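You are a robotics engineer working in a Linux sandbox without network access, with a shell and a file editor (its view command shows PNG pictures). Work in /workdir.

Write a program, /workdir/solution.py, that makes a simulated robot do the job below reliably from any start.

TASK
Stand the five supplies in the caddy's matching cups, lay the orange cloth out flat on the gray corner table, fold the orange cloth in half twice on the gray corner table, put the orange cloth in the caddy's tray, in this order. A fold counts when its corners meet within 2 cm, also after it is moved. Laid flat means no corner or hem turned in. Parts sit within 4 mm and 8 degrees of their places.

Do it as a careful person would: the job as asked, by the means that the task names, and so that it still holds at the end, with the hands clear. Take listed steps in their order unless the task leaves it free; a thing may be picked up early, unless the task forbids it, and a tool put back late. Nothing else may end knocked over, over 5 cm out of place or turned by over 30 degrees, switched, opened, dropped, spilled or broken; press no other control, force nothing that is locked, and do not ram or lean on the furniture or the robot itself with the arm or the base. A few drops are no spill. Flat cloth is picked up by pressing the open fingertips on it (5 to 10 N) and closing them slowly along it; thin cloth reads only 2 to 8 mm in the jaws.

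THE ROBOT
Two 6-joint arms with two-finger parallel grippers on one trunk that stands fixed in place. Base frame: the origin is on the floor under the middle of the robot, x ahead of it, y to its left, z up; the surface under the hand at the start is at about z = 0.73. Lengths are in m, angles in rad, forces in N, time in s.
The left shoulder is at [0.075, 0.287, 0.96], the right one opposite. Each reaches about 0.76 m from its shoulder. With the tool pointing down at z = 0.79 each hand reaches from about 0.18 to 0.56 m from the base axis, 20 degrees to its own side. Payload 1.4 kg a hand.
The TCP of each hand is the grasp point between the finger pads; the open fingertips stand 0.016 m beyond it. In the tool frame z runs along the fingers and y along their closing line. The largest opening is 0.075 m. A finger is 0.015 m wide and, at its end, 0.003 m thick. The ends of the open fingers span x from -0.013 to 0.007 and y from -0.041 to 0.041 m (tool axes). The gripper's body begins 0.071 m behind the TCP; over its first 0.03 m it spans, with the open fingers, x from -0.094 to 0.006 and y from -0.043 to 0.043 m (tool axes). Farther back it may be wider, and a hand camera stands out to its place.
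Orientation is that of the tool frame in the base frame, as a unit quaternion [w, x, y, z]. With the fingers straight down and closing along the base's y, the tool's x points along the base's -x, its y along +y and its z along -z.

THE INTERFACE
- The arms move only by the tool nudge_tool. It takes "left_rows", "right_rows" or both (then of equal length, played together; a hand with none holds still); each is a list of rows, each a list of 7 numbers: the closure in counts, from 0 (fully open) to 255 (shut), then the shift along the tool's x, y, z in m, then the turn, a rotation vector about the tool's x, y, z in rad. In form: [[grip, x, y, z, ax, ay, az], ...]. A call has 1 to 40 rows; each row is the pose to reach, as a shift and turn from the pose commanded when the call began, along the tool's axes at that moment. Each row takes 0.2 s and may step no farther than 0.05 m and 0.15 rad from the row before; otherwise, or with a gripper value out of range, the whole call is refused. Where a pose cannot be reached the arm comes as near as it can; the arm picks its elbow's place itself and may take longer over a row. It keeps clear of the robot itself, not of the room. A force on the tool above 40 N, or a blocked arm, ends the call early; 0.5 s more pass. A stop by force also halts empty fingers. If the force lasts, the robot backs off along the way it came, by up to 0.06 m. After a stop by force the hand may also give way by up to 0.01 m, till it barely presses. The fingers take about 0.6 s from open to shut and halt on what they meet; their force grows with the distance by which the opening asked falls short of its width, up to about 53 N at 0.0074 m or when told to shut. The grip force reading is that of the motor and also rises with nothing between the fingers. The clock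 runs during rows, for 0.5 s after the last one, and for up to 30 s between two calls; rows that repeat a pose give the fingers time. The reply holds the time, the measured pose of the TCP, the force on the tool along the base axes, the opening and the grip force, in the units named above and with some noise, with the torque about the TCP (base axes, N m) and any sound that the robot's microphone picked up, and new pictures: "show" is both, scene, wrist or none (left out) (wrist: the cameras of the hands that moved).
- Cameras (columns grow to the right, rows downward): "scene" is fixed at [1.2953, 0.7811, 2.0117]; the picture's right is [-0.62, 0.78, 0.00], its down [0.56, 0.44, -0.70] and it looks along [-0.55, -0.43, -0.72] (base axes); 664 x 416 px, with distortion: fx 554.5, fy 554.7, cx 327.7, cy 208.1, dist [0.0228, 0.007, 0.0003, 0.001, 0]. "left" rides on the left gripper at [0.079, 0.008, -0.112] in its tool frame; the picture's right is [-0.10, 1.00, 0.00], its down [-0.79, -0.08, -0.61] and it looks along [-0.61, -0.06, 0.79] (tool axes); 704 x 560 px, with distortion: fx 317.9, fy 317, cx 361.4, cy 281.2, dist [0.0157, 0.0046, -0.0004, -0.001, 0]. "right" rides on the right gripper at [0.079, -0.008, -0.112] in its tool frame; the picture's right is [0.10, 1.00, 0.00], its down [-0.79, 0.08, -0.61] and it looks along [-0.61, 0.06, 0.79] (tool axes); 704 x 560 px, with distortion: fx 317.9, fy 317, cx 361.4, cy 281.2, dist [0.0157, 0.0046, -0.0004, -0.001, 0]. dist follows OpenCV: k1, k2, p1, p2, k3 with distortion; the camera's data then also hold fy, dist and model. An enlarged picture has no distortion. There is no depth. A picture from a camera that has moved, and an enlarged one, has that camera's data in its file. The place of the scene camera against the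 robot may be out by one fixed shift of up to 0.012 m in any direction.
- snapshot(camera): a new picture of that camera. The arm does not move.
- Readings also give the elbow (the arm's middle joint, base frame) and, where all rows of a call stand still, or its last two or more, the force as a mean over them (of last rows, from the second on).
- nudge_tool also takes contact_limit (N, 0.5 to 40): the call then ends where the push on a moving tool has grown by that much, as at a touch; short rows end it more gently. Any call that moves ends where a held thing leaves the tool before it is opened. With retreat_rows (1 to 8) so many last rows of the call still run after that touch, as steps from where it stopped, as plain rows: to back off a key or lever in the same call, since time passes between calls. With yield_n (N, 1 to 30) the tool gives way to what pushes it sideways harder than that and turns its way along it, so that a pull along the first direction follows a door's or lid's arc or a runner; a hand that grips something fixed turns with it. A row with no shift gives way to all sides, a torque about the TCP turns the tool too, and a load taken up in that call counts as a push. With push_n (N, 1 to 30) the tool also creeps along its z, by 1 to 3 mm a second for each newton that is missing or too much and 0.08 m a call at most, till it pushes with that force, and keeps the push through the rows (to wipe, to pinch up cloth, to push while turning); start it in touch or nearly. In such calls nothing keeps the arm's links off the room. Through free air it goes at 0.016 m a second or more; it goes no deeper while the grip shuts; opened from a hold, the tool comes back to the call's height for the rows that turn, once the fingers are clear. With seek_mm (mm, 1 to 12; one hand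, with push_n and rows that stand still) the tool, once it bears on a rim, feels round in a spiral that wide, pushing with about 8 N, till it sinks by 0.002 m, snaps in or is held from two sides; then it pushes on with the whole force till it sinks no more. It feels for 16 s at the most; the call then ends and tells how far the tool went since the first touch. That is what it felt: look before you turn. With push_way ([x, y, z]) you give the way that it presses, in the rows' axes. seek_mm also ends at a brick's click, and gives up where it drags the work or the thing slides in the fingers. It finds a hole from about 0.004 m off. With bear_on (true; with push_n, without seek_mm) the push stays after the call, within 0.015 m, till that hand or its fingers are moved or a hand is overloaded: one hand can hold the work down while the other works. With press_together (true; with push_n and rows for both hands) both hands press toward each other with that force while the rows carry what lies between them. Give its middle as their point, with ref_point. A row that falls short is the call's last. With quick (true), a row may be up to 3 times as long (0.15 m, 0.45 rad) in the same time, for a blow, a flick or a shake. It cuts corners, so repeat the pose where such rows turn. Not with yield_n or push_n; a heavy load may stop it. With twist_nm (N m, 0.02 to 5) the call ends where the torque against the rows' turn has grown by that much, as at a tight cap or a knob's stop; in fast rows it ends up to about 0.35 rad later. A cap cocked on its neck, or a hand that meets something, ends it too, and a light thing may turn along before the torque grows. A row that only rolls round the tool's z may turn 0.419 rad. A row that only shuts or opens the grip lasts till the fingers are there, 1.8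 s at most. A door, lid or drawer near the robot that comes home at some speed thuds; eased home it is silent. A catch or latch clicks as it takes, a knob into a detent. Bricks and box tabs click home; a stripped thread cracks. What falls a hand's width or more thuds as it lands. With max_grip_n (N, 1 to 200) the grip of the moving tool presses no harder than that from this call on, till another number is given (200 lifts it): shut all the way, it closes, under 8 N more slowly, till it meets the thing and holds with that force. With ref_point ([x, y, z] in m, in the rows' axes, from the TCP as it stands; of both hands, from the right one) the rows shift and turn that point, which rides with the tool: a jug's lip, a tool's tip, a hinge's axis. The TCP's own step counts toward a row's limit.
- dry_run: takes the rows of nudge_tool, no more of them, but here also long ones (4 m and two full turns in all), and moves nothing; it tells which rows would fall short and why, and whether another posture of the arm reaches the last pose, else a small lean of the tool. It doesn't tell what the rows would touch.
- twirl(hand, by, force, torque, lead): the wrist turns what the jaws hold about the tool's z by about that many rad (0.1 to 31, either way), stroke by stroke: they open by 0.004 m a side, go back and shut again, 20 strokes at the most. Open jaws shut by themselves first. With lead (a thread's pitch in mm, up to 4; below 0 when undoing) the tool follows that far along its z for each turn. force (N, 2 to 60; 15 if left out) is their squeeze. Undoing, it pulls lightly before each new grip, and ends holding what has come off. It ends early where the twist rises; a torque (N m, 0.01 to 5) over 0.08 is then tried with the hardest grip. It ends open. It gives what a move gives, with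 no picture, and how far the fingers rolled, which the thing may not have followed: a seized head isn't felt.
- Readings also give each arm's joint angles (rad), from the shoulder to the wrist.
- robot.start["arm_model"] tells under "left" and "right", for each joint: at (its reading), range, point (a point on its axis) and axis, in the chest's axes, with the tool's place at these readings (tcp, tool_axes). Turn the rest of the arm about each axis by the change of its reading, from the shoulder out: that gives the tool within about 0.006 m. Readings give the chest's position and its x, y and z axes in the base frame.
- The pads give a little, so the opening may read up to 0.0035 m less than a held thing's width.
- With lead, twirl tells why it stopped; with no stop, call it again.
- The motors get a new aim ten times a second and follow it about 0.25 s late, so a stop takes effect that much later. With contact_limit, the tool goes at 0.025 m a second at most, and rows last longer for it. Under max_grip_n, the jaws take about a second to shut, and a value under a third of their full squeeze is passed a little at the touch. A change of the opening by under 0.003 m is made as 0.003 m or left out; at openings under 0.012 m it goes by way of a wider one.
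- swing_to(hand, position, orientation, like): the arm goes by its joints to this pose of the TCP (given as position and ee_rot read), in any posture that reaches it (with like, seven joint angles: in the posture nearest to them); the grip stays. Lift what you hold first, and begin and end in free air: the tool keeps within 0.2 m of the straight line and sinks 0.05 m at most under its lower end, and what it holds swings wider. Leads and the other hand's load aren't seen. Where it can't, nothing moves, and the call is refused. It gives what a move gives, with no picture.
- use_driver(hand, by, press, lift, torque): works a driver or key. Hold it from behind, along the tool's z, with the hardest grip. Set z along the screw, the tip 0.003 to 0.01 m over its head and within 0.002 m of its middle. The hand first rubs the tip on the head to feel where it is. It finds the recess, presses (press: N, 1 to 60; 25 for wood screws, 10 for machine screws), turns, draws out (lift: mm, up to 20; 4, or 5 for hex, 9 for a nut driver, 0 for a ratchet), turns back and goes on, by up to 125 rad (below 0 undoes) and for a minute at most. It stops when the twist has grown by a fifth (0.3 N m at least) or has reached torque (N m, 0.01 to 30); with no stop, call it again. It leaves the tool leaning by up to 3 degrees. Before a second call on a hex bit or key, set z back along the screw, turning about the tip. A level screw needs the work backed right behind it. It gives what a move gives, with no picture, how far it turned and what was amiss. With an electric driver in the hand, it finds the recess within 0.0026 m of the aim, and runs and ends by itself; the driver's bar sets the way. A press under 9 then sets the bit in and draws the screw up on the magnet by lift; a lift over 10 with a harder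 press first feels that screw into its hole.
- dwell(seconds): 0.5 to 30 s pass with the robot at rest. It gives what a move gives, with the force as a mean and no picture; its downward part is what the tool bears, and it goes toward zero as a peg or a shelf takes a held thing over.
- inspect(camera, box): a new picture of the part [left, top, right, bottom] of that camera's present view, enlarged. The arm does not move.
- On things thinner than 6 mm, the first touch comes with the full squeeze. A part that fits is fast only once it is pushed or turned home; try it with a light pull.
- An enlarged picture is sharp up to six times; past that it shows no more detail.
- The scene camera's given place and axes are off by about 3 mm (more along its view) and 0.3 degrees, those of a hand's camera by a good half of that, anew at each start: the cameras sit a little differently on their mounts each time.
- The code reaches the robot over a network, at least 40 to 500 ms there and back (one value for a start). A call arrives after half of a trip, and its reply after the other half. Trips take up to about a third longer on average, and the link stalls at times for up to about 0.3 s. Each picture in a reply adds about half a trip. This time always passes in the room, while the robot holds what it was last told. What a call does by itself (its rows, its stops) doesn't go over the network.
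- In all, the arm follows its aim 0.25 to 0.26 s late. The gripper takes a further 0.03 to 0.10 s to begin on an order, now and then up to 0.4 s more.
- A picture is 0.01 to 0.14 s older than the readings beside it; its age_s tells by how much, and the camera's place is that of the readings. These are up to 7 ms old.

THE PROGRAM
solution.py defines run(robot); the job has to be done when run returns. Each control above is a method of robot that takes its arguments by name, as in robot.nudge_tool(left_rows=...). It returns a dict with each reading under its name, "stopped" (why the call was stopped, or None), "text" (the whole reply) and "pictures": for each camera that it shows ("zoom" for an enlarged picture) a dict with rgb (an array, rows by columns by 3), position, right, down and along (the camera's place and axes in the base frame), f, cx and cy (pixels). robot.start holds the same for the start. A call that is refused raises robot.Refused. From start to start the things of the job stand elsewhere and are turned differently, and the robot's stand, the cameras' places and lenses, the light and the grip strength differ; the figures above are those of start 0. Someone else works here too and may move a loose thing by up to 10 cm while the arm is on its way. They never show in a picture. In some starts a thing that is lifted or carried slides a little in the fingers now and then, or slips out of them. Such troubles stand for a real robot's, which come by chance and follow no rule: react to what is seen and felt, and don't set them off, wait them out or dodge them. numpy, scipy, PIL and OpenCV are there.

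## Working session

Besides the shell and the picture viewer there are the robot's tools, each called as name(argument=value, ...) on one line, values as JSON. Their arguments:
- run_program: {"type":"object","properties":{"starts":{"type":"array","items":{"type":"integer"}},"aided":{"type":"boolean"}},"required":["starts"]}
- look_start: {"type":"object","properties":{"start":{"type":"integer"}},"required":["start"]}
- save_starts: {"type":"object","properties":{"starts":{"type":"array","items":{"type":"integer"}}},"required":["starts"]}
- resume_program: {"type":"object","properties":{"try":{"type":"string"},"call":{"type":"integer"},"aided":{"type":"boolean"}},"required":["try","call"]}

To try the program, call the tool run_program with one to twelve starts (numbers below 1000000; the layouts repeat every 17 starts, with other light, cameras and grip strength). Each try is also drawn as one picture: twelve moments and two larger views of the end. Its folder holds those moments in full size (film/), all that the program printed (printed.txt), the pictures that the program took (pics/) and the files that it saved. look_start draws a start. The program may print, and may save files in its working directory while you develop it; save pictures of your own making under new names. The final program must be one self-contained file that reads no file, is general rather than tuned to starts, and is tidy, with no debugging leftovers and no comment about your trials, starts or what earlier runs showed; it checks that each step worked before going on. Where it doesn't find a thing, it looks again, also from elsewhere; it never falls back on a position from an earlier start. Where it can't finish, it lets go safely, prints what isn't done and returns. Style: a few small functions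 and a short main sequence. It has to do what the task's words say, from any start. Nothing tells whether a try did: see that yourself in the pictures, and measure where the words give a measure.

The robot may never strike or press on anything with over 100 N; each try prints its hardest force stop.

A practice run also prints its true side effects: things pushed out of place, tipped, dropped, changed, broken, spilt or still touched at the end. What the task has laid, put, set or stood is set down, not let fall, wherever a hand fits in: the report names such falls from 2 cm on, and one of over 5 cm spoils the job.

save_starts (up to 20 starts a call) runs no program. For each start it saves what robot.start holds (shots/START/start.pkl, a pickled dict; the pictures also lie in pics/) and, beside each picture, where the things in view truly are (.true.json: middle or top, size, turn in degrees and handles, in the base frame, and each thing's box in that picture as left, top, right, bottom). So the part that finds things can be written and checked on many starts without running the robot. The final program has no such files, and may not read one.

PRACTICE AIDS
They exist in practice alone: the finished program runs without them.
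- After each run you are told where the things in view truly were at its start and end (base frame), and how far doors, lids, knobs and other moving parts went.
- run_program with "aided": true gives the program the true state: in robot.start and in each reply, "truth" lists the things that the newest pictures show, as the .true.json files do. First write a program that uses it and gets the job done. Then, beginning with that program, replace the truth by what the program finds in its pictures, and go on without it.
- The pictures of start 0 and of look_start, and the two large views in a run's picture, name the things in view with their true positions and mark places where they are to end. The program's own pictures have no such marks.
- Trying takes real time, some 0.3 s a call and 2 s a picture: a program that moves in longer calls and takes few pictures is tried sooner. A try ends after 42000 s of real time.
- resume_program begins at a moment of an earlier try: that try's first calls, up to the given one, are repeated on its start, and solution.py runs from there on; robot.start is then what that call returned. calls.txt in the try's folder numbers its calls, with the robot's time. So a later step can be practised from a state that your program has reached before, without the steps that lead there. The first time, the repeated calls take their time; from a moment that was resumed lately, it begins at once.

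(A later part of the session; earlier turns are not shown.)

```bash
cd /workdir; ls; ls dev src; wc -l src/*.py dev/base19.py dev/base21.py dev/exp21.py; cat dev/mk.sh
```

```text
dev
pics
runs
shots
solution.py
src
start0
dev:
base17.py
base18.py
base19.py
base20.py
base21.py
bld.sh
cal.pkl
core.py
dbg.py
exp1.py
exp10.py
exp11.py
exp12.py
exp13.py
exp14.py
exp15.py
exp16.py
exp17.py
exp18.py
exp19.py
exp2.py
exp20.py
exp21.py
exp3.py
exp4.py
exp5.py
exp6.py
exp7.py
exp8.py
exp9.py
fit3.pkl
free3.pkl
g1.py
lib0.py
lint.py
load.py
m1.py
m10.py
m11.py
m12.py
m2.py
m3.py
m4.py
m5.py
m6.py
m7.py
m8.py
m9.py
mk.sh
mock.py
ortho.py
prog.py
s1.png
s2.png
sheet.py
sim.py
state.py
sup.py
t1.py
t2.py
u1.py
u2.py
u3.py
u4.py
u5.py
u6.py
u7.py
u8.py
u9.py
v1.py
v2.py
v3.py
v4.py
v5.py
w1.py
w2.py
w3.py
w4.py
w5.py
x1.py
x10.py
x11.py
x2.py
x3.py
x4.py
x5.py
x6.py
x7.py
x8.py
x9.py
y1.py
y2.py
y3.py

src:
a_base.py
b_find.py
c_plan.py
d_supplies.py
e_see.py
f_cloth.py
  570 src/a_base.py
  162 src/b_find.py
  109 src/c_plan.py
  241 src/d_supplies.py
   59 src/e_see.py
  129 src/f_cloth.py
   79 dev/base19.py
   72 dev/base21.py
   14 dev/exp21.py
 1435 total
#!/bin/bash
cd /workdir; cat src/[a-z]_*.py > dev/prog.py
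```

```bash
cd /workdir; cat src/a_base.py
```

```text
"""Stands five supplies in a caddy's cups, lays a cloth flat, folds it twice and puts it in the caddy's tray.

Everything is found with the hand cameras. The caddy doubles as the calibration target of both arms.
A pose is a pair (position, axes as the columns of a matrix) in the base frame.
"""
import contextlib
import copy
import itertools

import cv2
import numpy as np
from scipy.linalg import block_diag
from scipy.ndimage import gaussian_filter1d, map_coordinates
from scipy.optimize import least_squares
from scipy.spatial import ConvexHull
from scipy.spatial.transform import Rotation

TABLE = .73
TRANSIT = TABLE + .2
UP = np.array([0., 0., 1.])
FULL_OPENING = .075
FINGERTIP = .016
CAMERA = np.array([.079, 0, -.112])
HUES = dict(red=(2, 14, .3), yellow=(52, 12, .4), green=(125, 38, .15),  # hue, spread, least saturation
            teal=(186, 17, .2), blue=(218, 16, .3), purple=(266, 24, .25))


class Failed(Exception):
    """A step did not work."""


# ---------------------------------------------------------------- geometry

def turn(vector):
    return Rotation.from_rotvec(vector).as_matrix()


def turn_of(matrix):
    return Rotation.from_matrix(matrix).as_rotvec()


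def norm(v):
    return np.linalg.norm(v, axis=-1)


def unit(v):
    return v / (norm(v)[..., None] + 1e-12)


def way(heading):
    return np.array([np.cos(heading), np.sin(heading), 0.])


def heading_of(v):
    return np.arctan2(v[1], v[0])


def level(point, z):
    return np.array([point[0], point[1], z])


def hand_axes(heading, tilt=0.):
    """Tool axes with the fingers down, leaning toward `heading` by `tilt`, and the camera behind them."""
    return turn(heading * UP) @ np.diag([-1., 1., -1.]) @ turn([0, -tilt, 0])


def frame_of(axis, side):
    """Axes with z along `axis` and y as near to `side` as can be."""
    x = unit(np.cross(side, axis))
    return np.transpose([x, np.cross(unit(axis), x), unit(axis)])


def raised(pose, by):
    return pose[0] + by * UP, pose[1]


def twisted(pose, twist):
    return pose[0] + twist[:3], turn(twist[3:]) @ pose[1]


def between(a, b, share):
    return a[0] + share * (b[0] - a[0]), a[1] @ turn(share * turn_of(a[1].T @ b[1]))


def apart(a, b):
    """How far two poses differ, a turn of 1 rad counting as 6 cm."""
    return norm(a[0] - b[0]) + .06 * norm(turn_of(a[1].T @ b[1]))


def lever(point, pivot):
    """Maps a small shift and turn about `pivot` to the twist that it gives at `point`."""
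    return np.block([[np.eye(3), np.cross(point - pivot, np.eye(3))], [np.zeros((3, 3)), np.eye(3)]])


def cross_entropy(score, mean, cov, floor, rounds, count=600):
    """Maximises score(samples, round) by refitting a Gaussian to its best samples."""
    rng = np.random.default_rng(0)
    for step in range(rounds):
        samples = rng.multivariate_normal(mean, cov, count)
        best = samples[np.argsort(-score(samples, step))[:count // 25]]
        mean, cov = best.mean(0), 1.5 * np.cov(best.T) + np.diag(np.square(floor))
    return mean


# ---------------------------------------------------------------- the robot

def box(x, y, z):
    return np.array(list(itertools.product(x, y, z)))


def hand_parts(opening):
    """The corners of the hand's convex parts in the tool frame: fingertips, finger roots, plate, motors and camera."""
    knuckle = box((-.035, .007), (0, .008), [-.012])
    tip = np.r_[box((-.013, .005), (0, .003), [FINGERTIP]), knuckle]
    root = np.r_[knuckle, box((-.098, .007), (0, .025), (-.05, -.06))]
    return [(part + [0, opening / 2, 0]) * [1, side, 1] for part in (tip, root) for side in (1, -1)] + [
        box((-.098, .007), (-.045, .045), (-.061, -.1)), box((-.11, .02), (-.065, .065), (-.13, -.22)),
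        np.r_[CAMERA + box((-.012, .012), (-.02, .02), (-.012, .012)), box([0], (-.02, .02), (-.085, -.125))]]


class Arm:
    """One arm: its kinematics, its latest readings and how far these are from the truth."""
    JOINTS = [0, 1, 3, 4, 5, 6]
    MASSES = np.array([1.4, 1., .45, .4, .7])
    SAG = np.array([0, .4, .4, 8, 13, 0]) * 1e-3
    STIFFNESS = np.array([80, 80, 80, 20, 10, 10])
    BACKLASH = np.array([1.7, .4, 0, .3, .5, .8]) * 1e-3

    def __init__(self, side, start, errors):
        model, chest = start['arm_model'][side], np.array(start['chest position'])
        self.side, self.errors = side, errors
        self.zero, self.limits, points, axes = (np.array(model[k])[self.JOINTS] for k in ('at', 'range', 'point', 'axis'))
        self.points, self.axes = points + chest, unit(axes)
        self.tool = model['tcp'] + chest, Rotation.from_matrix(np.transpose(model['tool_axes'])).as_matrix()
        self.limits[2, 0] = .38  # keeps the elbow from straightening
        self.shoulder, self.opening = self.points[0], FULL_OPENING
        self.q, self.last_way = self.zero, np.zeros(6)
        self.read(start)

    def read(self, reply):
        q = np.array(reply[self.side + '_joint angles'])[self.JOINTS]
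        self.last_way = np.where(abs(q - self.q) > .002, np.sign(q - self.q), self.last_way)
        self.q, self.width, self.push = q, reply[self.side + '_width'], reply[self.side + '_wrist_force'][2]
        w, *xyz = reply[self.side + '_ee_rot']
        self.reading = np.array(reply[self.side + '_position']), Rotation.from_quat([*xyz, w]).as_matrix()

    def chain(self, q):
        """The tool's pose, and a point on and the direction of each joint's axis."""
        axes, shift, points, lines = np.eye(3), np.zeros(3), [], []
        for line, point, angle in zip(self.axes, self.points, q - self.zero):
            points.append(axes @ point + shift)
            lines.append(axes @ line)
            axes = axes @ cv2.Rodrigues(line * angle)[0]
            shift = points[-1] - axes @ point
        return (axes @ self.tool[0] + shift, axes @ self.tool[1]), np.array(points), np.array(lines)

    def solve(self, pose, q=None, margin=.07):
        """Joint angles that reach the pose (near q, if that is given), or None."""
        if q is None:
            swing = heading_of(pose[0] - self.shoulder) - heading_of(self.tool[0] - self.shoulder)
            q = np.r_[self.zero[0] + swing * self.axes[0, 2], .6, 1.4, 1., self.zero[4], 0]
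        for _ in range(25):
            (p, axes), points, lines = self.chain(q)
            miss = np.r_[pose[0] - p, cv2.Rodrigues(pose[1] @ axes.T)[0].ravel()]
            if abs(miss).max() < 5e-4:
                return q
            jacobian = np.c_[np.cross(lines, p - points), lines]
            step = np.linalg.solve(jacobian @ jacobian.T + 2e-4 * np.eye(6), jacobian @ miss)
            q = np.clip(q + step * min(1, .6 / abs(step).max()), self.limits[:, 0] + margin, self.limits[:, 1] - margin)
        return None

    def reaches(self, pose, margin=.1):
        """Whether the tool can truly be brought to the pose, with the joints so far from their ends."""
        q = self.solve(pose, margin=0)
        return q is not None and self.solve(twisted(pose, -self.error_at(q)), q, margin) is not None

    def leaned(self, pose):
        """The pose with the fingers swung outward just enough to be in reach."""
        axis = np.cross(way(heading_of(pose[0] - self.shoulder)), UP)
        options = ((pose[0], turn(angle * axis) @ pose[1]) for angle in np.arange(0, 1, .1))
        return next((option for option in options if self.reaches(option, .12)), pose)

    def route(self, pose, height):
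        """Poses that lead straight up to `height`, across as the joints would go, and straight down to the pose."""
        ends = [[self.leaned((level(p, max(p[2], z)), axes)) for z in (min(p[2] + .04, height), height)] for p, axes in (self.pose, pose)]
        a, b = (self.solve(end[1], margin=0) for end in ends)
        across = [] if a is None or b is None else [self.chain(a + share * (b - a))[0] for share in (.25, .5, .75)]
        stops = ends[0] + [self.leaned((level(p, max(p[2], height)), axes)) for p, axes in across] + ends[1][::-1] + [pose]
        return [b for a, b in zip([self.pose] + stops, stops) if apart(a, b) > .001] or [pose]

    def reading_after(self, turns):
        """What the reading will be once the joints have turned by so much."""
        (p, axes), (q, turned) = self.chain(self.q)[0], self.chain(self.q + turns)[0]
        return self.reading[0] + q - p, turned @ axes.T @ self.reading[1]

    def straining(self, force):
        """The reading to aim for so that the soft joints push on what the fingertips touch with this force."""
        (p, axes), points, lines = self.chain(self.q)
        return self.reading_after(np.cross(lines, p + FINGERTIP * axes[:, 2] - points) @ force / self.STIFFNESS)

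    def steering(self, point, shift):
        """The reading that shifts a point riding with the hand: by the wrist alone if only x and y are given,
        and never by the elbow, which moves in jerks."""
        _, points, lines = self.chain(self.q)
        used = [0, 0, 0, 1, 1, 0] if len(shift) == 2 else [1, 1, 0, 1, 0, 0]
        return self.reading_after(shift @ np.linalg.pinv(np.cross(lines, point - points)[:, :len(shift)] * np.c_[used]))

    def shapes(self):
        p, axes = self.pose
        return [p + part @ axes.T for part in hand_parts(self.width)]

    def error_model(self, q):
        """The twist from read to true pose is known + gain @ errors (joint offsets, then the arm's seat)."""
        (p, axes), points, lines = self.chain(q)
        jacobian = np.c_[np.cross(lines, p - points), lines].T
        centres = np.array([points[1:3].mean(0), points[2:4].mean(0), points[4], points[5], p + axes @ [-.03, 0, -.09]])
        load = [(np.cross(centres[max(j - 1, 0):] - points[j], -9.81 * UP) @ lines[j]) @ self.MASSES[max(j - 1, 0):]
                for j in range(6)]
        return jacobian @ (self.SAG * load - self.BACKLASH * self.last_way), np.c_[jacobian, lever(p, self.shoulder)]

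    def error_at(self, q):
        known, gain = self.error_model(q)
        return known + gain @ self.errors

    @property
    def pose(self):
        return twisted(self.reading, self.error_at(self.q))

    def readings_for(self, poses):
        """What the readings will be when the tool truly is at these poses."""
        q, result = self.q, []
        for pose in poses:
            solved = self.solve(twisted(pose, -self.error_at(q)), q, 0)
            q = q if solved is None else solved
            result.append(twisted(pose, -self.error_at(q)))
        return result

    def rows(self, readings, opening=None):
        """The rows that lead through these readings while the fingers go evenly to the opening."""
        (p, axes), rows, spin = self.reading, [], np.zeros(3)
        openings = np.linspace(self.opening, self.opening if opening is None else opening, len(readings) + 1)[1:]
        for (position, turned), self.opening in zip(readings, openings):
            short = turn_of(axes.T @ turned)
            spin = min(short, short - 2 * np.pi * unit(short), key=lambda v: norm(v - spin))
            rows.append(np.r_[255 * np.clip(1 - self.opening / FULL_OPENING, 0, 1), (position - p) @ axes, spin].tolist())
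        return rows


class Rig:
    """Both arms and one Kalman filter for the caddy's place (x, y, yaw) and the arms' errors."""
    ARM_SPREAD = [.012, .012, .012, .04, .04, .045, .015, .01, .006, .012, .018, .012]

    def __init__(self, robot):
        self.robot, self.supplies, self.soft = robot, new_supplies(), np.zeros((0, 3))
        self.state = np.zeros(27)
        self.cov = np.diag(np.r_[.02, .02, .1, self.ARM_SPREAD, self.ARM_SPREAD]) ** 2
        self.slots = dict(left=slice(3, 15), right=slice(15, 27))
        self.left, self.right = self.arms = [Arm(side, robot.start, self.state[slot]) for side, slot in self.slots.items()]
        for arm in self.arms:  # the tool's position, unlike its axes, is read to some millimetres
            self.update(self.gain(arm, arm.error_model(arm.q)[1])[:3], np.zeros(3), np.eye(3) * .006 ** 2)

    def gain(self, arm, part):
        whole = np.zeros((6, 27))
        whole[:, self.slots[arm.side]] = part
        return whole

    def update(self, gain, surprise, noise):
        blend = self.cov @ gain.T @ np.linalg.inv(gain @ self.cov @ gain.T + noise)
        self.state += blend @ surprise
        self.cov -= blend @ gain @ self.cov
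        return gain @ blend @ surprise

    @property
    def caddy(self):
        return level(self.state, TABLE), turn(self.state[2] * UP)

    def play(self, tracks, opening=None, **options):
        """One call that takes each arm through its list of readings."""
        reply = self.robot.nudge_tool(**{arm.side + '_rows': arm.rows(track, opening) for arm, track in tracks.items()}, **options)
        for arm in self.arms:
            arm.read(reply)
        return reply

    def move(self, paths, step=.035, **options):
        """Takes each arm through its list of poses, all in step. Returns why that was cut short, or None."""
        marks = {arm: [arm.reading] + arm.readings_for(poses) for arm, poses in paths.items()}
        tracks = {arm: [] for arm in paths}
        for legs in zip(*(zip(m, m[1:]) for m in marks.values())):
            count = 1 + int(max(max(norm(b[0] - a[0]) / step, norm(turn_of(a[1].T @ b[1])) / .12) for a, b in legs))
            for arm, (a, b) in zip(paths, legs):
                tracks[arm] += [between(a, b, (k + 1) / count) for k in range(count)]
        for first in range(0, len(tracks[arm]), 26):
            part = {arm: track[first:first + 26] for arm, track in tracks.items()}
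            stopped = self.play(part, **options)['stopped']
            if stopped or any(norm(arm.reading[0] - track[-1][0]) > .03 for arm, track in part.items()):
                return stopped or 'fell short'

    def allows(self, paths):
        """Whether the robot would follow the paths without coming too near to itself."""
        rows = {arm.side + '_rows': arm.rows(arm.readings_for(poses)) for arm, poses in paths.items()}
        try:
            return 'fall short' not in self.robot.dry_run(**rows)['text']
        except self.robot.Refused:
            return False

    def settle(self, targets, within=.002, tries=4):
        """Repeats small moves till the soft arms have truly arrived."""
        for _ in range(tries):
            off = {arm: [pose] for arm, pose in targets.items() if apart(arm.pose, pose) > within}
            if off:
                self.move(off, step=.02)

    def press(self, arms, force):
        """Bears down with so many newtons more; with None, takes off whatever push the arms now have."""
        aims = {arm: arm.straining(UP * (max(arm.push, 0) if force is None else -force)) for arm in arms}
        return self.play({arm: [between(arm.reading, aims[arm], k / 4) for k in (1, 2, 3, 4)] for arm in arms})

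    def set_fingers(self, arms, opening, rows=1, **options):
        return self.play({arm: [arm.reading] * rows for arm in arms}, opening, **options)

    def look(self, arm):
        return View(arm, self.play({arm: [arm.reading]}, show='wrist')['pictures'][arm.side])


class View:
    """A hand camera's picture, undistorted, with the hand's pose and a mask of what the hand leaves free."""

    def __init__(self, arm, picture):
        self.arm, self.reading, self.error = arm, arm.reading, arm.error_model(arm.q)
        self.correction = np.zeros(6)
        p, axes = arm.reading
        self.mount = (picture['position'] - p) @ axes, axes.T @ np.transpose([picture[k] for k in ('right', 'down', 'along')])
        self.lens = np.array([[picture['f'], 0, picture['cx'] - .5],
                              [0, picture.get('fy', picture['f']), picture['cy'] - .5], [0, 0, 1]])
        self.rgb, self.whole = (cv2.undistort(image, self.lens, np.array(picture.get('dist', [0.] * 5)))
                               for image in (picture['rgb'], np.ones(picture['rgb'].shape[:2], np.uint8)))
        self.hand = [self.pixels(part) for part in hand_parts(arm.width)[:5]]
        self.free, self.maps = self.without([]).free, {}

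    def without(self, shapes, hand=True):
        """The same view with these convex sets of points masked out, and its own hand too unless told otherwise."""
        view, free = copy.copy(self), self.whole.copy()
        ahead = self.pose[1] @ self.mount[1][:, 2]
        for pixels in hand * self.hand + [self.project(points) for points in shapes if ((points - self.eye) @ ahead).min() > .02]:
            cv2.fillConvexPoly(free, cv2.convexHull(pixels.round().astype(np.int32)), 0)
        view.free, view.maps = cv2.erode(free, np.ones((5, 5), np.uint8), borderValue=0), {}
        return view

    @property
    def pose(self):
        return twisted(self.reading, self.error[0] + self.error[1] @ self.arm.errors + self.correction)

    @property
    def eye(self):
        p, axes = self.pose
        return p + axes @ self.mount[0]

    def pixels(self, local):
        seen = (local - self.mount[0]) @ self.mount[1] @ self.lens.T
        return seen[..., :2] / np.maximum(seen[..., 2:], .01)

    def project(self, points):
        p, axes = self.pose
        return self.pixels((points - p) @ axes)

    def ground(self, pixels, z=TABLE):
        """Where the pixels' rays meet the level plane at height z."""
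        rays = np.c_[pixels, np.ones(len(pixels))] @ (self.pose[1] @ self.mount[1] @ np.linalg.inv(self.lens)).T
        return self.eye + rays * (z - self.eye[2]) / np.minimum(rays[:, 2:], -.05)

    def colour(self, name):
        """How surely each pixel has the named colour, from 0 to 1."""
        if name not in self.maps:
            smooth = cv2.GaussianBlur(self.rgb, (0, 0), .7).astype(np.float32) / 255
            h, s, v = cv2.split(cv2.cvtColor(smooth, cv2.COLOR_RGB2HSV))
            if name == 'white':
                pale = v * (1 - 1.5 * s)
                share = np.clip(2.5 * pale / np.median(pale[(s < .25) & (v > .25)]) - 2.6, 0, 1)
            elif name == 'orange':  # its saturation, with the table taken as neutral gray
                h, s, v = cv2.split(cv2.cvtColor(smooth / np.median(smooth[(s < .25) & (v > .25)], 0), cv2.COLOR_RGB2HSV))
                share = s * (abs(h - 27) < 13) * (v > .65)
            else:
                hue, spread, saturation = HUES[name]
                share = np.exp(-(((h - hue + 180) % 360 - 180) / spread) ** 4)
                share *= np.clip((s - saturation) / .2, 0, 1) * np.clip(v / .08 - .5, 0, 1)
            self.maps[name] = share
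        return self.maps[name] * self.free

    def layers(self, name, blur):
        """Red, green, blue and the share of the named colour or of a white label on it, blurred."""
        if (name, blur) not in self.maps:
            share = self.colour(name)
            share = np.maximum(share, .8 * self.colour('white') * cv2.dilate(share, np.ones((41, 41), np.uint8)))
            self.maps[name, blur] = cv2.GaussianBlur(np.float32(np.dstack([self.rgb, share])), (0, 0), .8 * blur)
        return self.maps[name, blur]


def sample(image, pixels):
    return map_coordinates(image, np.moveaxis(pixels[..., ::-1], -1, 0), order=1)


def plane(z, cell, low=(.1, -.9), high=(.9, .75)):
    """A grid of points on a level plane; its rows run along x."""
    x, y = np.meshgrid(np.arange(low[0], high[0], cell), np.arange(low[1], high[1], cell), indexing='ij')
    return np.stack([x, y, np.full_like(x, z)], -1)


def look_at(point, heading, tilt, distance, lead=.28):
    """The pose from which the point is seen `lead` rad ahead of the fingers' direction."""
    axes = hand_axes(heading, tilt)
    return point - axes @ (CAMERA + distance * np.array([-np.sin(lead), 0, np.cos(lead)])), axes


# ---------------------------------------------------------------- the caddy

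CUPS = dict(blue=(.0915, .0125), red=(.057, .010), yellow=(.012, .023), purple=(-.0375, .0145), white=(-.084, .020))
CUP_ROW, RIM, FLOOR = .102, .024, .004
PLATE, TRAY_END = (.107, .135), .065
CONTRAST = dict(green=(-.5, 1, -.5), blue=(0, -.7, 1), red=(1, -1, 0), yellow=(1, 0, -.3),
                purple=(.5, -.7, .7), white=(.5, 0, .5))


def caddy_outline(eye):
    """Points, tangents and colours of the caddy's silhouette and cup rims seen from `eye`, all in its own frame."""
    (x, y), found = PLATE, []
    corners = np.array([(-x, -y, 0), (x, -y, 0), (x, TRAY_END, 0), (x, y, 0), (-x, y, 0), (-x, TRAY_END, 0), (-x, -y, 0)])
    for a, b, height in zip(corners, corners[1:], (RIM, RIM, FLOOR, FLOOR, FLOOR, RIM)):
        along = unit(b - a)
        facing = (eye - a) @ np.cross(along, UP) > 0
        for point in a + np.arange(.015, norm(b - a) - .01, .008)[:, None] * along:
            if not (facing and point[1] == -y and abs(point[0]) < .07):  # the label breaks this edge
                found.append((point + UP * (.0015 if facing else height - .0005), along, 'green'))
    for name, (x, radius) in CUPS.items():
        for out in map(way, np.arange(20) * np.pi / 10):
            found.append(([x, CUP_ROW, RIM - .0005] + out * (radius + .0011), np.cross(UP, out), name))
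    return map(np.array, zip(*found))


def search_caddy(view):
    """The caddy's rough x, y and yaw by matching its plan against the view, and how well that matches."""
    cell = .005
    grid = plane(TABLE + .015, cell)
    pixels = view.project(grid)
    layers = [2 * view.colour('green') - view.free, sum(view.colour(name) for name in CUPS if name != 'white')]
    seen = np.float32([sample(layer, pixels) for layer in layers])
    patch, results = plane(0, cell, (-.2, -.2), (.2025, .2025)), []
    for yaw in np.arange(-np.pi, np.pi, .07):
        x, y, _ = np.moveaxis(patch @ turn(yaw * UP), -1, 0)
        outside = np.maximum(abs(x) - PLATE[0], abs(y) - PLATE[1])
        cups = np.any([np.hypot(x - at, y - CUP_ROW) < radius + .008 for at, radius in CUPS.values()], 0)
        plan = np.float32([(outside < 0) * ~cups * 1. - (outside > 0) * (outside < .025), 3. * cups])
        match = sum(cv2.filter2D(a, -1, b, borderType=cv2.BORDER_CONSTANT) for a, b in zip(seen, plan))
        results.append((match.max() / (outside < 0).sum(), *grid.reshape(-1, 3)[match.argmax(), :2], yaw))
    return max(results)


def fit_caddy(view, caddy, cov):
    """The twist of the hand that lays the caddy's outline on the picture, and its covariance; or None."""
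    origin, axes = caddy
    p, hand = view.pose
    points, tangents, names = caddy_outline((view.eye - origin) @ axes)
    points, tangents, edge = points @ axes.T + origin, tangents @ axes.T, names == 'green'

    def seen(places, twists):
        return view.pixels((places - p - twists[..., None, :3]) @ turn(twists[..., 3:]) @ hand)

    across = .006 * np.cross(tangents[edge], UP)

    def overlap(twists, step):
        blur = lambda image: cv2.GaussianBlur(image, (0, 0), max(6 - step, 1.5))
        green = blur(view.colour('green') - .5 * view.free)
        total = (sample(green, seen(points[edge] - across, twists)) - sample(green, seen(points[edge] + across, twists))).sum(1)
        for name in CUPS:
            total += sample(blur(view.colour(name)), seen(points[names == name], twists)).sum(1) * (.6 if name == 'white' else 2)
        return total - .5 * (twists @ np.linalg.inv(cov) * twists).sum(1)

    twist = cross_entropy(overlap, np.zeros(6), cov, [.0007] * 3 + [.002] * 3, 8)
    weights, prior = np.array([CONTRAST[name] for name in names]), np.linalg.cholesky(np.linalg.inv(4 * cov)).T
    for reach in 6, 4, 3, 2.5:
        at = seen(points, twist)
        along = unit(seen(points + 1e-4 * tangents, twist) - at)
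        targets, normals, ok = trace(view, at, along, reach, weights, ~edge)

        def misses(x):
            return ((seen(points, x) - targets) * normals).sum(1)[ok]

        fit = least_squares(lambda x: np.r_[misses(x), .5 * prior @ x], twist, loss='cauchy', f_scale=max(.4, reach / 8), x_scale=.01)
        twist = fit.x
    good = abs(misses(twist)) < 1.2
    visible = sample(view.free, at) > .9
    if good.sum() < max(30, .45 * visible.sum()) or (~edge[ok] & good).sum() < .17 * (visible & ~edge).sum() - 4:
        return None
    return twist, .6 ** 2 * np.linalg.inv(fit.jac.T @ fit.jac)


def trace(view, at, along, reach, weights=None, ridge=None):
    """Looks across each point of an outline for any edge nearby, or for a falling edge or a ridge of weighted colours."""
    normals = along[:, ::-1] * [-1, 1]
    offsets = np.arange(-reach - 4, reach + 4.01, .125)
    line = at[:, None] + normals[:, None] * offsets[:, None]
    image = view.rgb.astype(np.float32)
    values = sum(cv2.remap(image, np.float32(line + k * along[:, None]), None, cv2.INTER_CUBIC) for k in (-1, 0, 1)) / 3
    slope, bend = 8 * gaussian_filter1d(values, 7, 1, 1), 64 * gaussian_filter1d(values, 10, 1, 2)
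    strength = norm(slope) if weights is None else -(np.where(ridge[:, None, None], bend, slope) * weights[:, None]).sum(2)
    strength = strength[:, 32:-32]
    best = strength.argmax(1)
    ok = (strength.max(1) > 3) & (best > 0) & (best < strength.shape[1] - 1) & (sample(view.free, line).min(1) > 0)
    return at + normals * offsets[32 + best, None], normals, ok


def sight_caddy(rig, views, in_front=()):
    """Refines the filter and the views' own poses by the caddy in them, searching the first anew if that has moved."""
    noise = np.diag([.001] * 3 + [.0025] * 3) ** 2
    place, cov = rig.state[:3], rig.cov.copy()
    in_front = [*in_front, *(s.surface(s.in_cup(rig.caddy)) for s in rig.supplies if s.done)]
    for anew in (False, True) if place.any() else (True,):
        if anew:
            match, *place = search_caddy(views[0])
            if match < .3:
                return False
            cov[:3], cov[:, :3] = 0, 0
            cov[:3, :3] = np.diag([.012, .012, .07]) ** 2
        origin, sightings = level(place, TABLE), []
        for view in views:
            gain = rig.gain(view.arm, view.error[1])
            gain[:, :3] = -lever(view.pose[0], origin)[:, [0, 1, 5]]
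            expected = gain @ cov @ gain.T + noise
            clear = view.without(in_front + [shape for other in rig.arms if other is not view.arm for shape in other.shapes()])
            fit = fit_caddy(clear, (origin, turn(place[2] * UP)), expected + 4 * noise)
            if fit and (anew or fit[0] @ np.linalg.solve(expected + fit[1], fit[0]) < 40):
                sightings.append((view, gain, fit[0], noise + fit[1]))
        if sightings:
            seen, gains, twists, noises = zip(*sightings)
            rig.state[:3], rig.cov = place, cov
            explained = rig.update(np.concatenate(gains), np.concatenate(twists), block_diag(*noises))
            for view, correction in zip(seen, twists - explained.reshape(-1, 6)):
                view.correction = correction
            return True
    return False


def visit(rig, arm, poses):
    """Takes the arm to the first of the poses that it can reach; tells whether there was one."""
    for pose in poses:
        path = arm.reaches(pose, .07) and {arm: arm.route(pose, TRANSIT)}
        if path and rig.allows(path):
            rig.move(path, step=.045)
            return True
    return False


def park(rig, *arms):
    """Raises the hands and takes them to their own sides."""
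    homes = {arm: (np.array([.28, 1.4 * arm.shoulder[1], 1.02]), hand_axes(0)) for arm in arms}
    rig.move({arm: [arm.leaned((level(arm.pose[0], max(arm.pose[0][2], .96)), arm.pose[1])), homes[arm]] for arm in arms}, step=.045)


def calibrate(rig, arm):
    """Views the caddy from several sides, till its place and this arm's errors are known."""
    sightings = 0
    for swing, tilt, shift in (0, .2, 0), (.9, .15, .15), (-.9, .15, -.15), (0, .6, .3), (.5, .45, -.3), (-.5, .45, 0), (0, 0, 0):
        point = rig.caddy[0] if rig.state[:3].any() else np.array([.42, -.18 + shift, TABLE])
        heading = heading_of(point - arm.shoulder)
        if visit(rig, arm, (look_at(point, heading + swing * less, tilt + more, .37)
                            for less in (1, .6) for more in (0, .2, -.2, -.4, .4))):
            sightings += sight_caddy(rig, [rig.look(arm)])
        if sightings == 4:
            return
    if sightings < 2:
        raise Failed('the caddy was not found')
```

```bash
cd /workdir; cat src/f_cloth.py src/e_see.py
```

```text
# ---------------------------------------------------------------- handling the cloth

SIDE = .302
INSET = .012
FACING = .6


def fingertip(pose):
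    return pose[0] + pose[1] @ [np.clip(-.05 * pose[1][2, 0] - .004, -.013, .005), 0, FINGERTIP]


def tip_at(point, axes, height=0.):
    """The pose that has the fingertips so far above this point of the table."""
    return level(point, TABLE + height) - fingertip((0, axes)), axes


def stance(room, arm, point, heading, tilt, height=0., twist=.45):
    """The pose with the fingertips over the point that is clear and in reach, with as little more twist and tilt as may be."""
    options = itertools.product(np.arange(-8, 9) * .15, np.arange(0, .86 + 1.5 * height - tilt, .07))
    for swing, more in sorted(options, key=lambda option: abs(option[0]) + .8 * option[1]):
        pose = tip_at(point, hand_axes(heading + swing, tilt + more), height)
        x, _, z = pose[0] + pose[1] @ CAMERA
        if abs(swing) < twist + .01 and (x > .205 or z > .9) and room.gap(pose) > .008:
            if arm.reaches(raised(pose, .01)):
                return pose
    raise Failed('the cloth is out of reach')


def slide_path(rig, cloth, middle, yaw):
    """The left hand's poses that drag the cloth to this place, from a spot where friction also turns it aright."""
    arm, room, shift, spin = rig.left, Room(rig, FULL_OPENING), level(middle - cloth.middle, 0), yaw - cloth.yaw
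    pull, offsets = turn(-spin / 2 * UP) @ unit(shift), cloth.inner - cloth.middle
    aside = np.clip(norm(cloth.points - cloth.middle).mean() ** 2 * spin / norm(shift), -.1, .1)
    for less, lead in (1, .07), (1, 0), (.6, 0), (.3, -.05), (0, .1):
        offset = offsets[np.argmin(abs(offsets @ np.cross(pull, UP) - less * aside) + .3 * abs(offsets @ pull - lead))]
        heading, path = heading_of(cloth.middle + offset + shift / 2 - arm.shoulder) - spin / 2, []
        with contextlib.suppress(Failed):
            for share in np.linspace(0, 1.05, 5):
                chord = share * np.sinc(share * spin / 2 / np.pi) / np.sinc(spin / 2 / np.pi) * turn((share - 1) * spin / 2 * UP) @ shift
                path.append(stance(room, arm, cloth.middle + chord + turn(share * spin * UP) @ offset, heading + share * spin, 0))
            return path
    raise Failed('the cloth is out of reach')


def slide(rig, cloth, middle, yaw):
    """Drags the cloth to this place under the left hand's open fingertips."""
    arm, path = rig.left, slide_path(rig, cloth, middle, yaw)
    arm.opening = FULL_OPENING
    rig.move({arm: arm.route(raised(path[0], .02), TABLE + .12)})
    rig.settle({arm: raised(path[0], .006)}, .004, 2)
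    rig.move({arm: path[:1]}, step=.004)
    pressing = dict(push_n=5, push_way=(-UP @ arm.pose[1]).tolist())
    rig.play({arm: [arm.reading] * 4}, **pressing)
    rig.move({arm: [raised(pose, fingertip(arm.pose)[2] - TABLE) for pose in path[1:]]}, step=.012, **pressing)
    rig.move({arm: [raised(arm.pose, .03), arm.leaned(raised(arm.pose, .1))]}, step=.02)


class Hold:
    """Hands on a line across the cloth: in line if there is room for that, else leaning toward each other."""

    def __init__(self, rig, arms, spots, heading):
        self.rig, self.arms, self.room = rig, arms, Room(rig, .04)
        self.spots, self.heading, self.span = spots, heading, norm(spots[-1] - spots[0])
        self.styles = ((0, 0),) if len(arms) == 1 else ((0, .3), (0, .1)) if self.span > .2 else ((0, FACING), (np.pi, FACING))

    def poses(self, points, heading, height, twist):
        return [stance(self.room, arm, point, heading + back, tilt, height, twist)
                for arm, point, (back, tilt) in zip(self.arms, points, self.styles)]

    def carrying(self, middle, heading, height):
        half = max(self.span / 2 - .002, 0) * way(heading)
        return self.poses((middle - half, middle + half), heading, height, 1.2)

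    def move(self, stops, **options):
        return self.rig.move(dict(zip(self.arms, map(list, zip(*stops)))), **options)

    def approach(self):
        """Brings the open hands near the spots, drawn back along the fingers."""
        self.axes = [axes for _, axes in self.poses(self.spots, self.heading, 0, .45)]
        for arm in self.arms:
            arm.opening = .04
        near = [spot - .08 * axes[:, 2] for spot, axes in zip(self.spots, self.axes)]
        self.move([self.poses(near, self.heading, height, 1.2) for height in (.19, .07)], step=.04)

    def edges(self, lengths):
        """For each hand, the corners that it sees at these distances before and behind its spot."""
        ahead, found = way(self.heading - np.pi / 2), []
        for arm, spot, out in zip(self.arms, self.spots, (-way(self.heading), way(self.heading))):
            view = self.rig.look(arm)
            found.append([corner_in(view, spot + INSET * out + length * ahead, unit(out + np.sign(length) * ahead)) for length in lengths])
        return found

    def pinch(self, opening, force):
        """Presses the open fingertips on the spots, closes them slowly and lifts a little."""
        rig = self.rig
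        above = lambda height: [tip_at(spot, axes, height) for spot, axes in zip(self.spots, self.axes)]
        for arm in self.arms:
            arm.opening = opening
        self.move([above(.025), above(.012)], step=.02)
        rig.settle(dict(zip(self.arms, above(.009))), .0025, 4)
        self.move([above(0)], step=.004)
        rig.press(self.arms, force)
        rig.set_fingers(self.arms, 0, int(opening / .005), max_grip_n=200)
        rig.set_fingers(self.arms, 0, 2)
        rig.press(self.arms, -force)
        self.move([[tip_at(fingertip(arm.pose), axes, .03) for arm, axes in zip(self.arms, self.axes)]], step=.012)

    def lay(self, end, heading, onward, run_up, floor=0., length=.147):
        """Lifts the cloth till it hangs and trails it down, toward `onward`, so that the hands come to rest round `end`."""
        middle, start, hang = np.mean(self.spots, 0), end - (length + run_up) * onward, length + .033 + 5 * floor
        stops = [self.carrying(middle, self.heading, height) for height in (hang / 2, hang)]
        stops += [self.carrying(middle + share * (start - middle), self.heading + share * (heading - self.heading), hang)
                  for share in (.25, .5, .75, 1, 1)]
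        down = [self.carrying(end - share * length * onward, heading, floor + .008 + share * (length - .02)) for share in (1, .57, .14, 0)]
        self.move(stops, step=.025)
        self.move(down, step=.015)
        self.rig.settle(dict(zip(self.arms, self.carrying(end, heading, floor + .005))), .004, 1)

    def release(self, shift):
        self.rig.set_fingers(self.arms, .025, 4)
        poses = [(arm.pose[0] + shift, arm.pose[1]) for arm in self.arms]
        self.move([[arm.leaned(raised(pose, up)) for arm, pose in zip(self.arms, poses)] for up in (.004, .08)], step=.015)


def caddy_left(rig):
    origin, axes = rig.caddy
    return (origin + box((-PLATE[0], PLATE[0]), (-PLATE[1], PLATE[1]), [0]) @ axes.T)[:, 1].max()


# ---------------------------------------------------------------- seeing the cloth

CLOTH_CELL = .002


def orange_at(view, points):
    """Whether the view shows cloth at the points; it looks paler the more aslant it is seen."""
    return sample(view.colour('orange'), view.project(points)) > .1 + .45 * unit(view.eye - points)[..., 2]


class Outline:
    """The cloth as the views show it from above. Its corners go round from the near right one to the near left one."""

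    def __init__(self, views, z=TABLE + .002):
        grid = plane(z, CLOTH_CELL, (.1, -.45), (.9, .8))
        seen = sum(sample(view.free, view.project(grid)) for view in views)
        orange = sum(orange_at(view, grid) * 1. for view in views) > .49 * np.maximum(seen, 1)
        _, labels, stats, _ = cv2.connectedComponentsWithStats(cv2.erode(np.uint8(orange), np.ones((5, 5))))
        mask = orange & (cv2.dilate(np.uint8(labels == 1 + np.argmax(np.r_[stats[1:, 4], 0])), np.ones((9, 9))) > 0)
        self.points, self.area = grid[mask], mask.sum() * CLOTH_CELL ** 2
        self.whole = self.area > .003 and (seen[cv2.dilate(np.uint8(mask), np.ones((5, 5))) > 0] > 0).all()
        if self.area > .003:
            middle, _, angle = cv2.minAreaRect(np.float32(self.points[:, :2]))
            self.middle, self.yaw = level(middle, z), np.radians((angle + 45) % 90 - 45)
            self.corners = np.array([self.points[np.argmax(self.points @ way(self.yaw + k * np.pi / 4))] for k in (-3, -1, 1, 3)])
            depth = cv2.distanceTransform(np.uint8(mask), cv2.DIST_L2, 5) * CLOTH_CELL
            self.inner = grid[depth > min(.045, .7 * depth.max())]
            self.sides = norm(np.roll(self.corners, -1, 0) - self.corners)


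def see_cloth(rig, point):
    """Looks down at the cloth with the left hand, from more places if need be, till all its outline has been seen."""
    arm, views = rig.left, []
    arm.opening = 0
    for swing, shift in (-.9, 0), (.3, 0), (-.6, -.15), (0, .1), (-1.2, 0), (0, -.3):
        aim = level(point, TABLE) + [0, shift, 0]
        heading = heading_of(aim - arm.shoulder)
        if visit(rig, arm, (look_at(aim, heading + swing * less, tilt, distance, .42)
                            for distance in (.45, .4) for less in (1, .6) for tilt in (.1, .3, -.1, .5, .7))):
            views.append(rig.look(arm))
            cloth = Outline(views)
            if cloth.whole:
                return cloth
            if cloth.area > .003:
                point = cloth.points.mean(0) - [0, shift, 0]
    raise Failed('the cloth was not found')


def corner_in(view, near, outward):
    """The cloth's corner that points `outward` near the given point, as this view shows it; or None."""
    grid = level(near, 0) + plane(TABLE + .003, .001, (-.05, -.05), (.05, .05))
    points = grid[cv2.morphologyEx(np.uint8(orange_at(view, grid)), cv2.MORPH_OPEN, np.ones((3, 3))) > 0]
    if len(points) < 100:
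        return None
    corner = points[np.argsort(points @ outward)[-4:]].mean(0)
    clear = sample(view.free, view.project(corner + .002 * outward)[None])[0] and abs(corner - near)[:2].max() < .047
    return corner if clear else None
```

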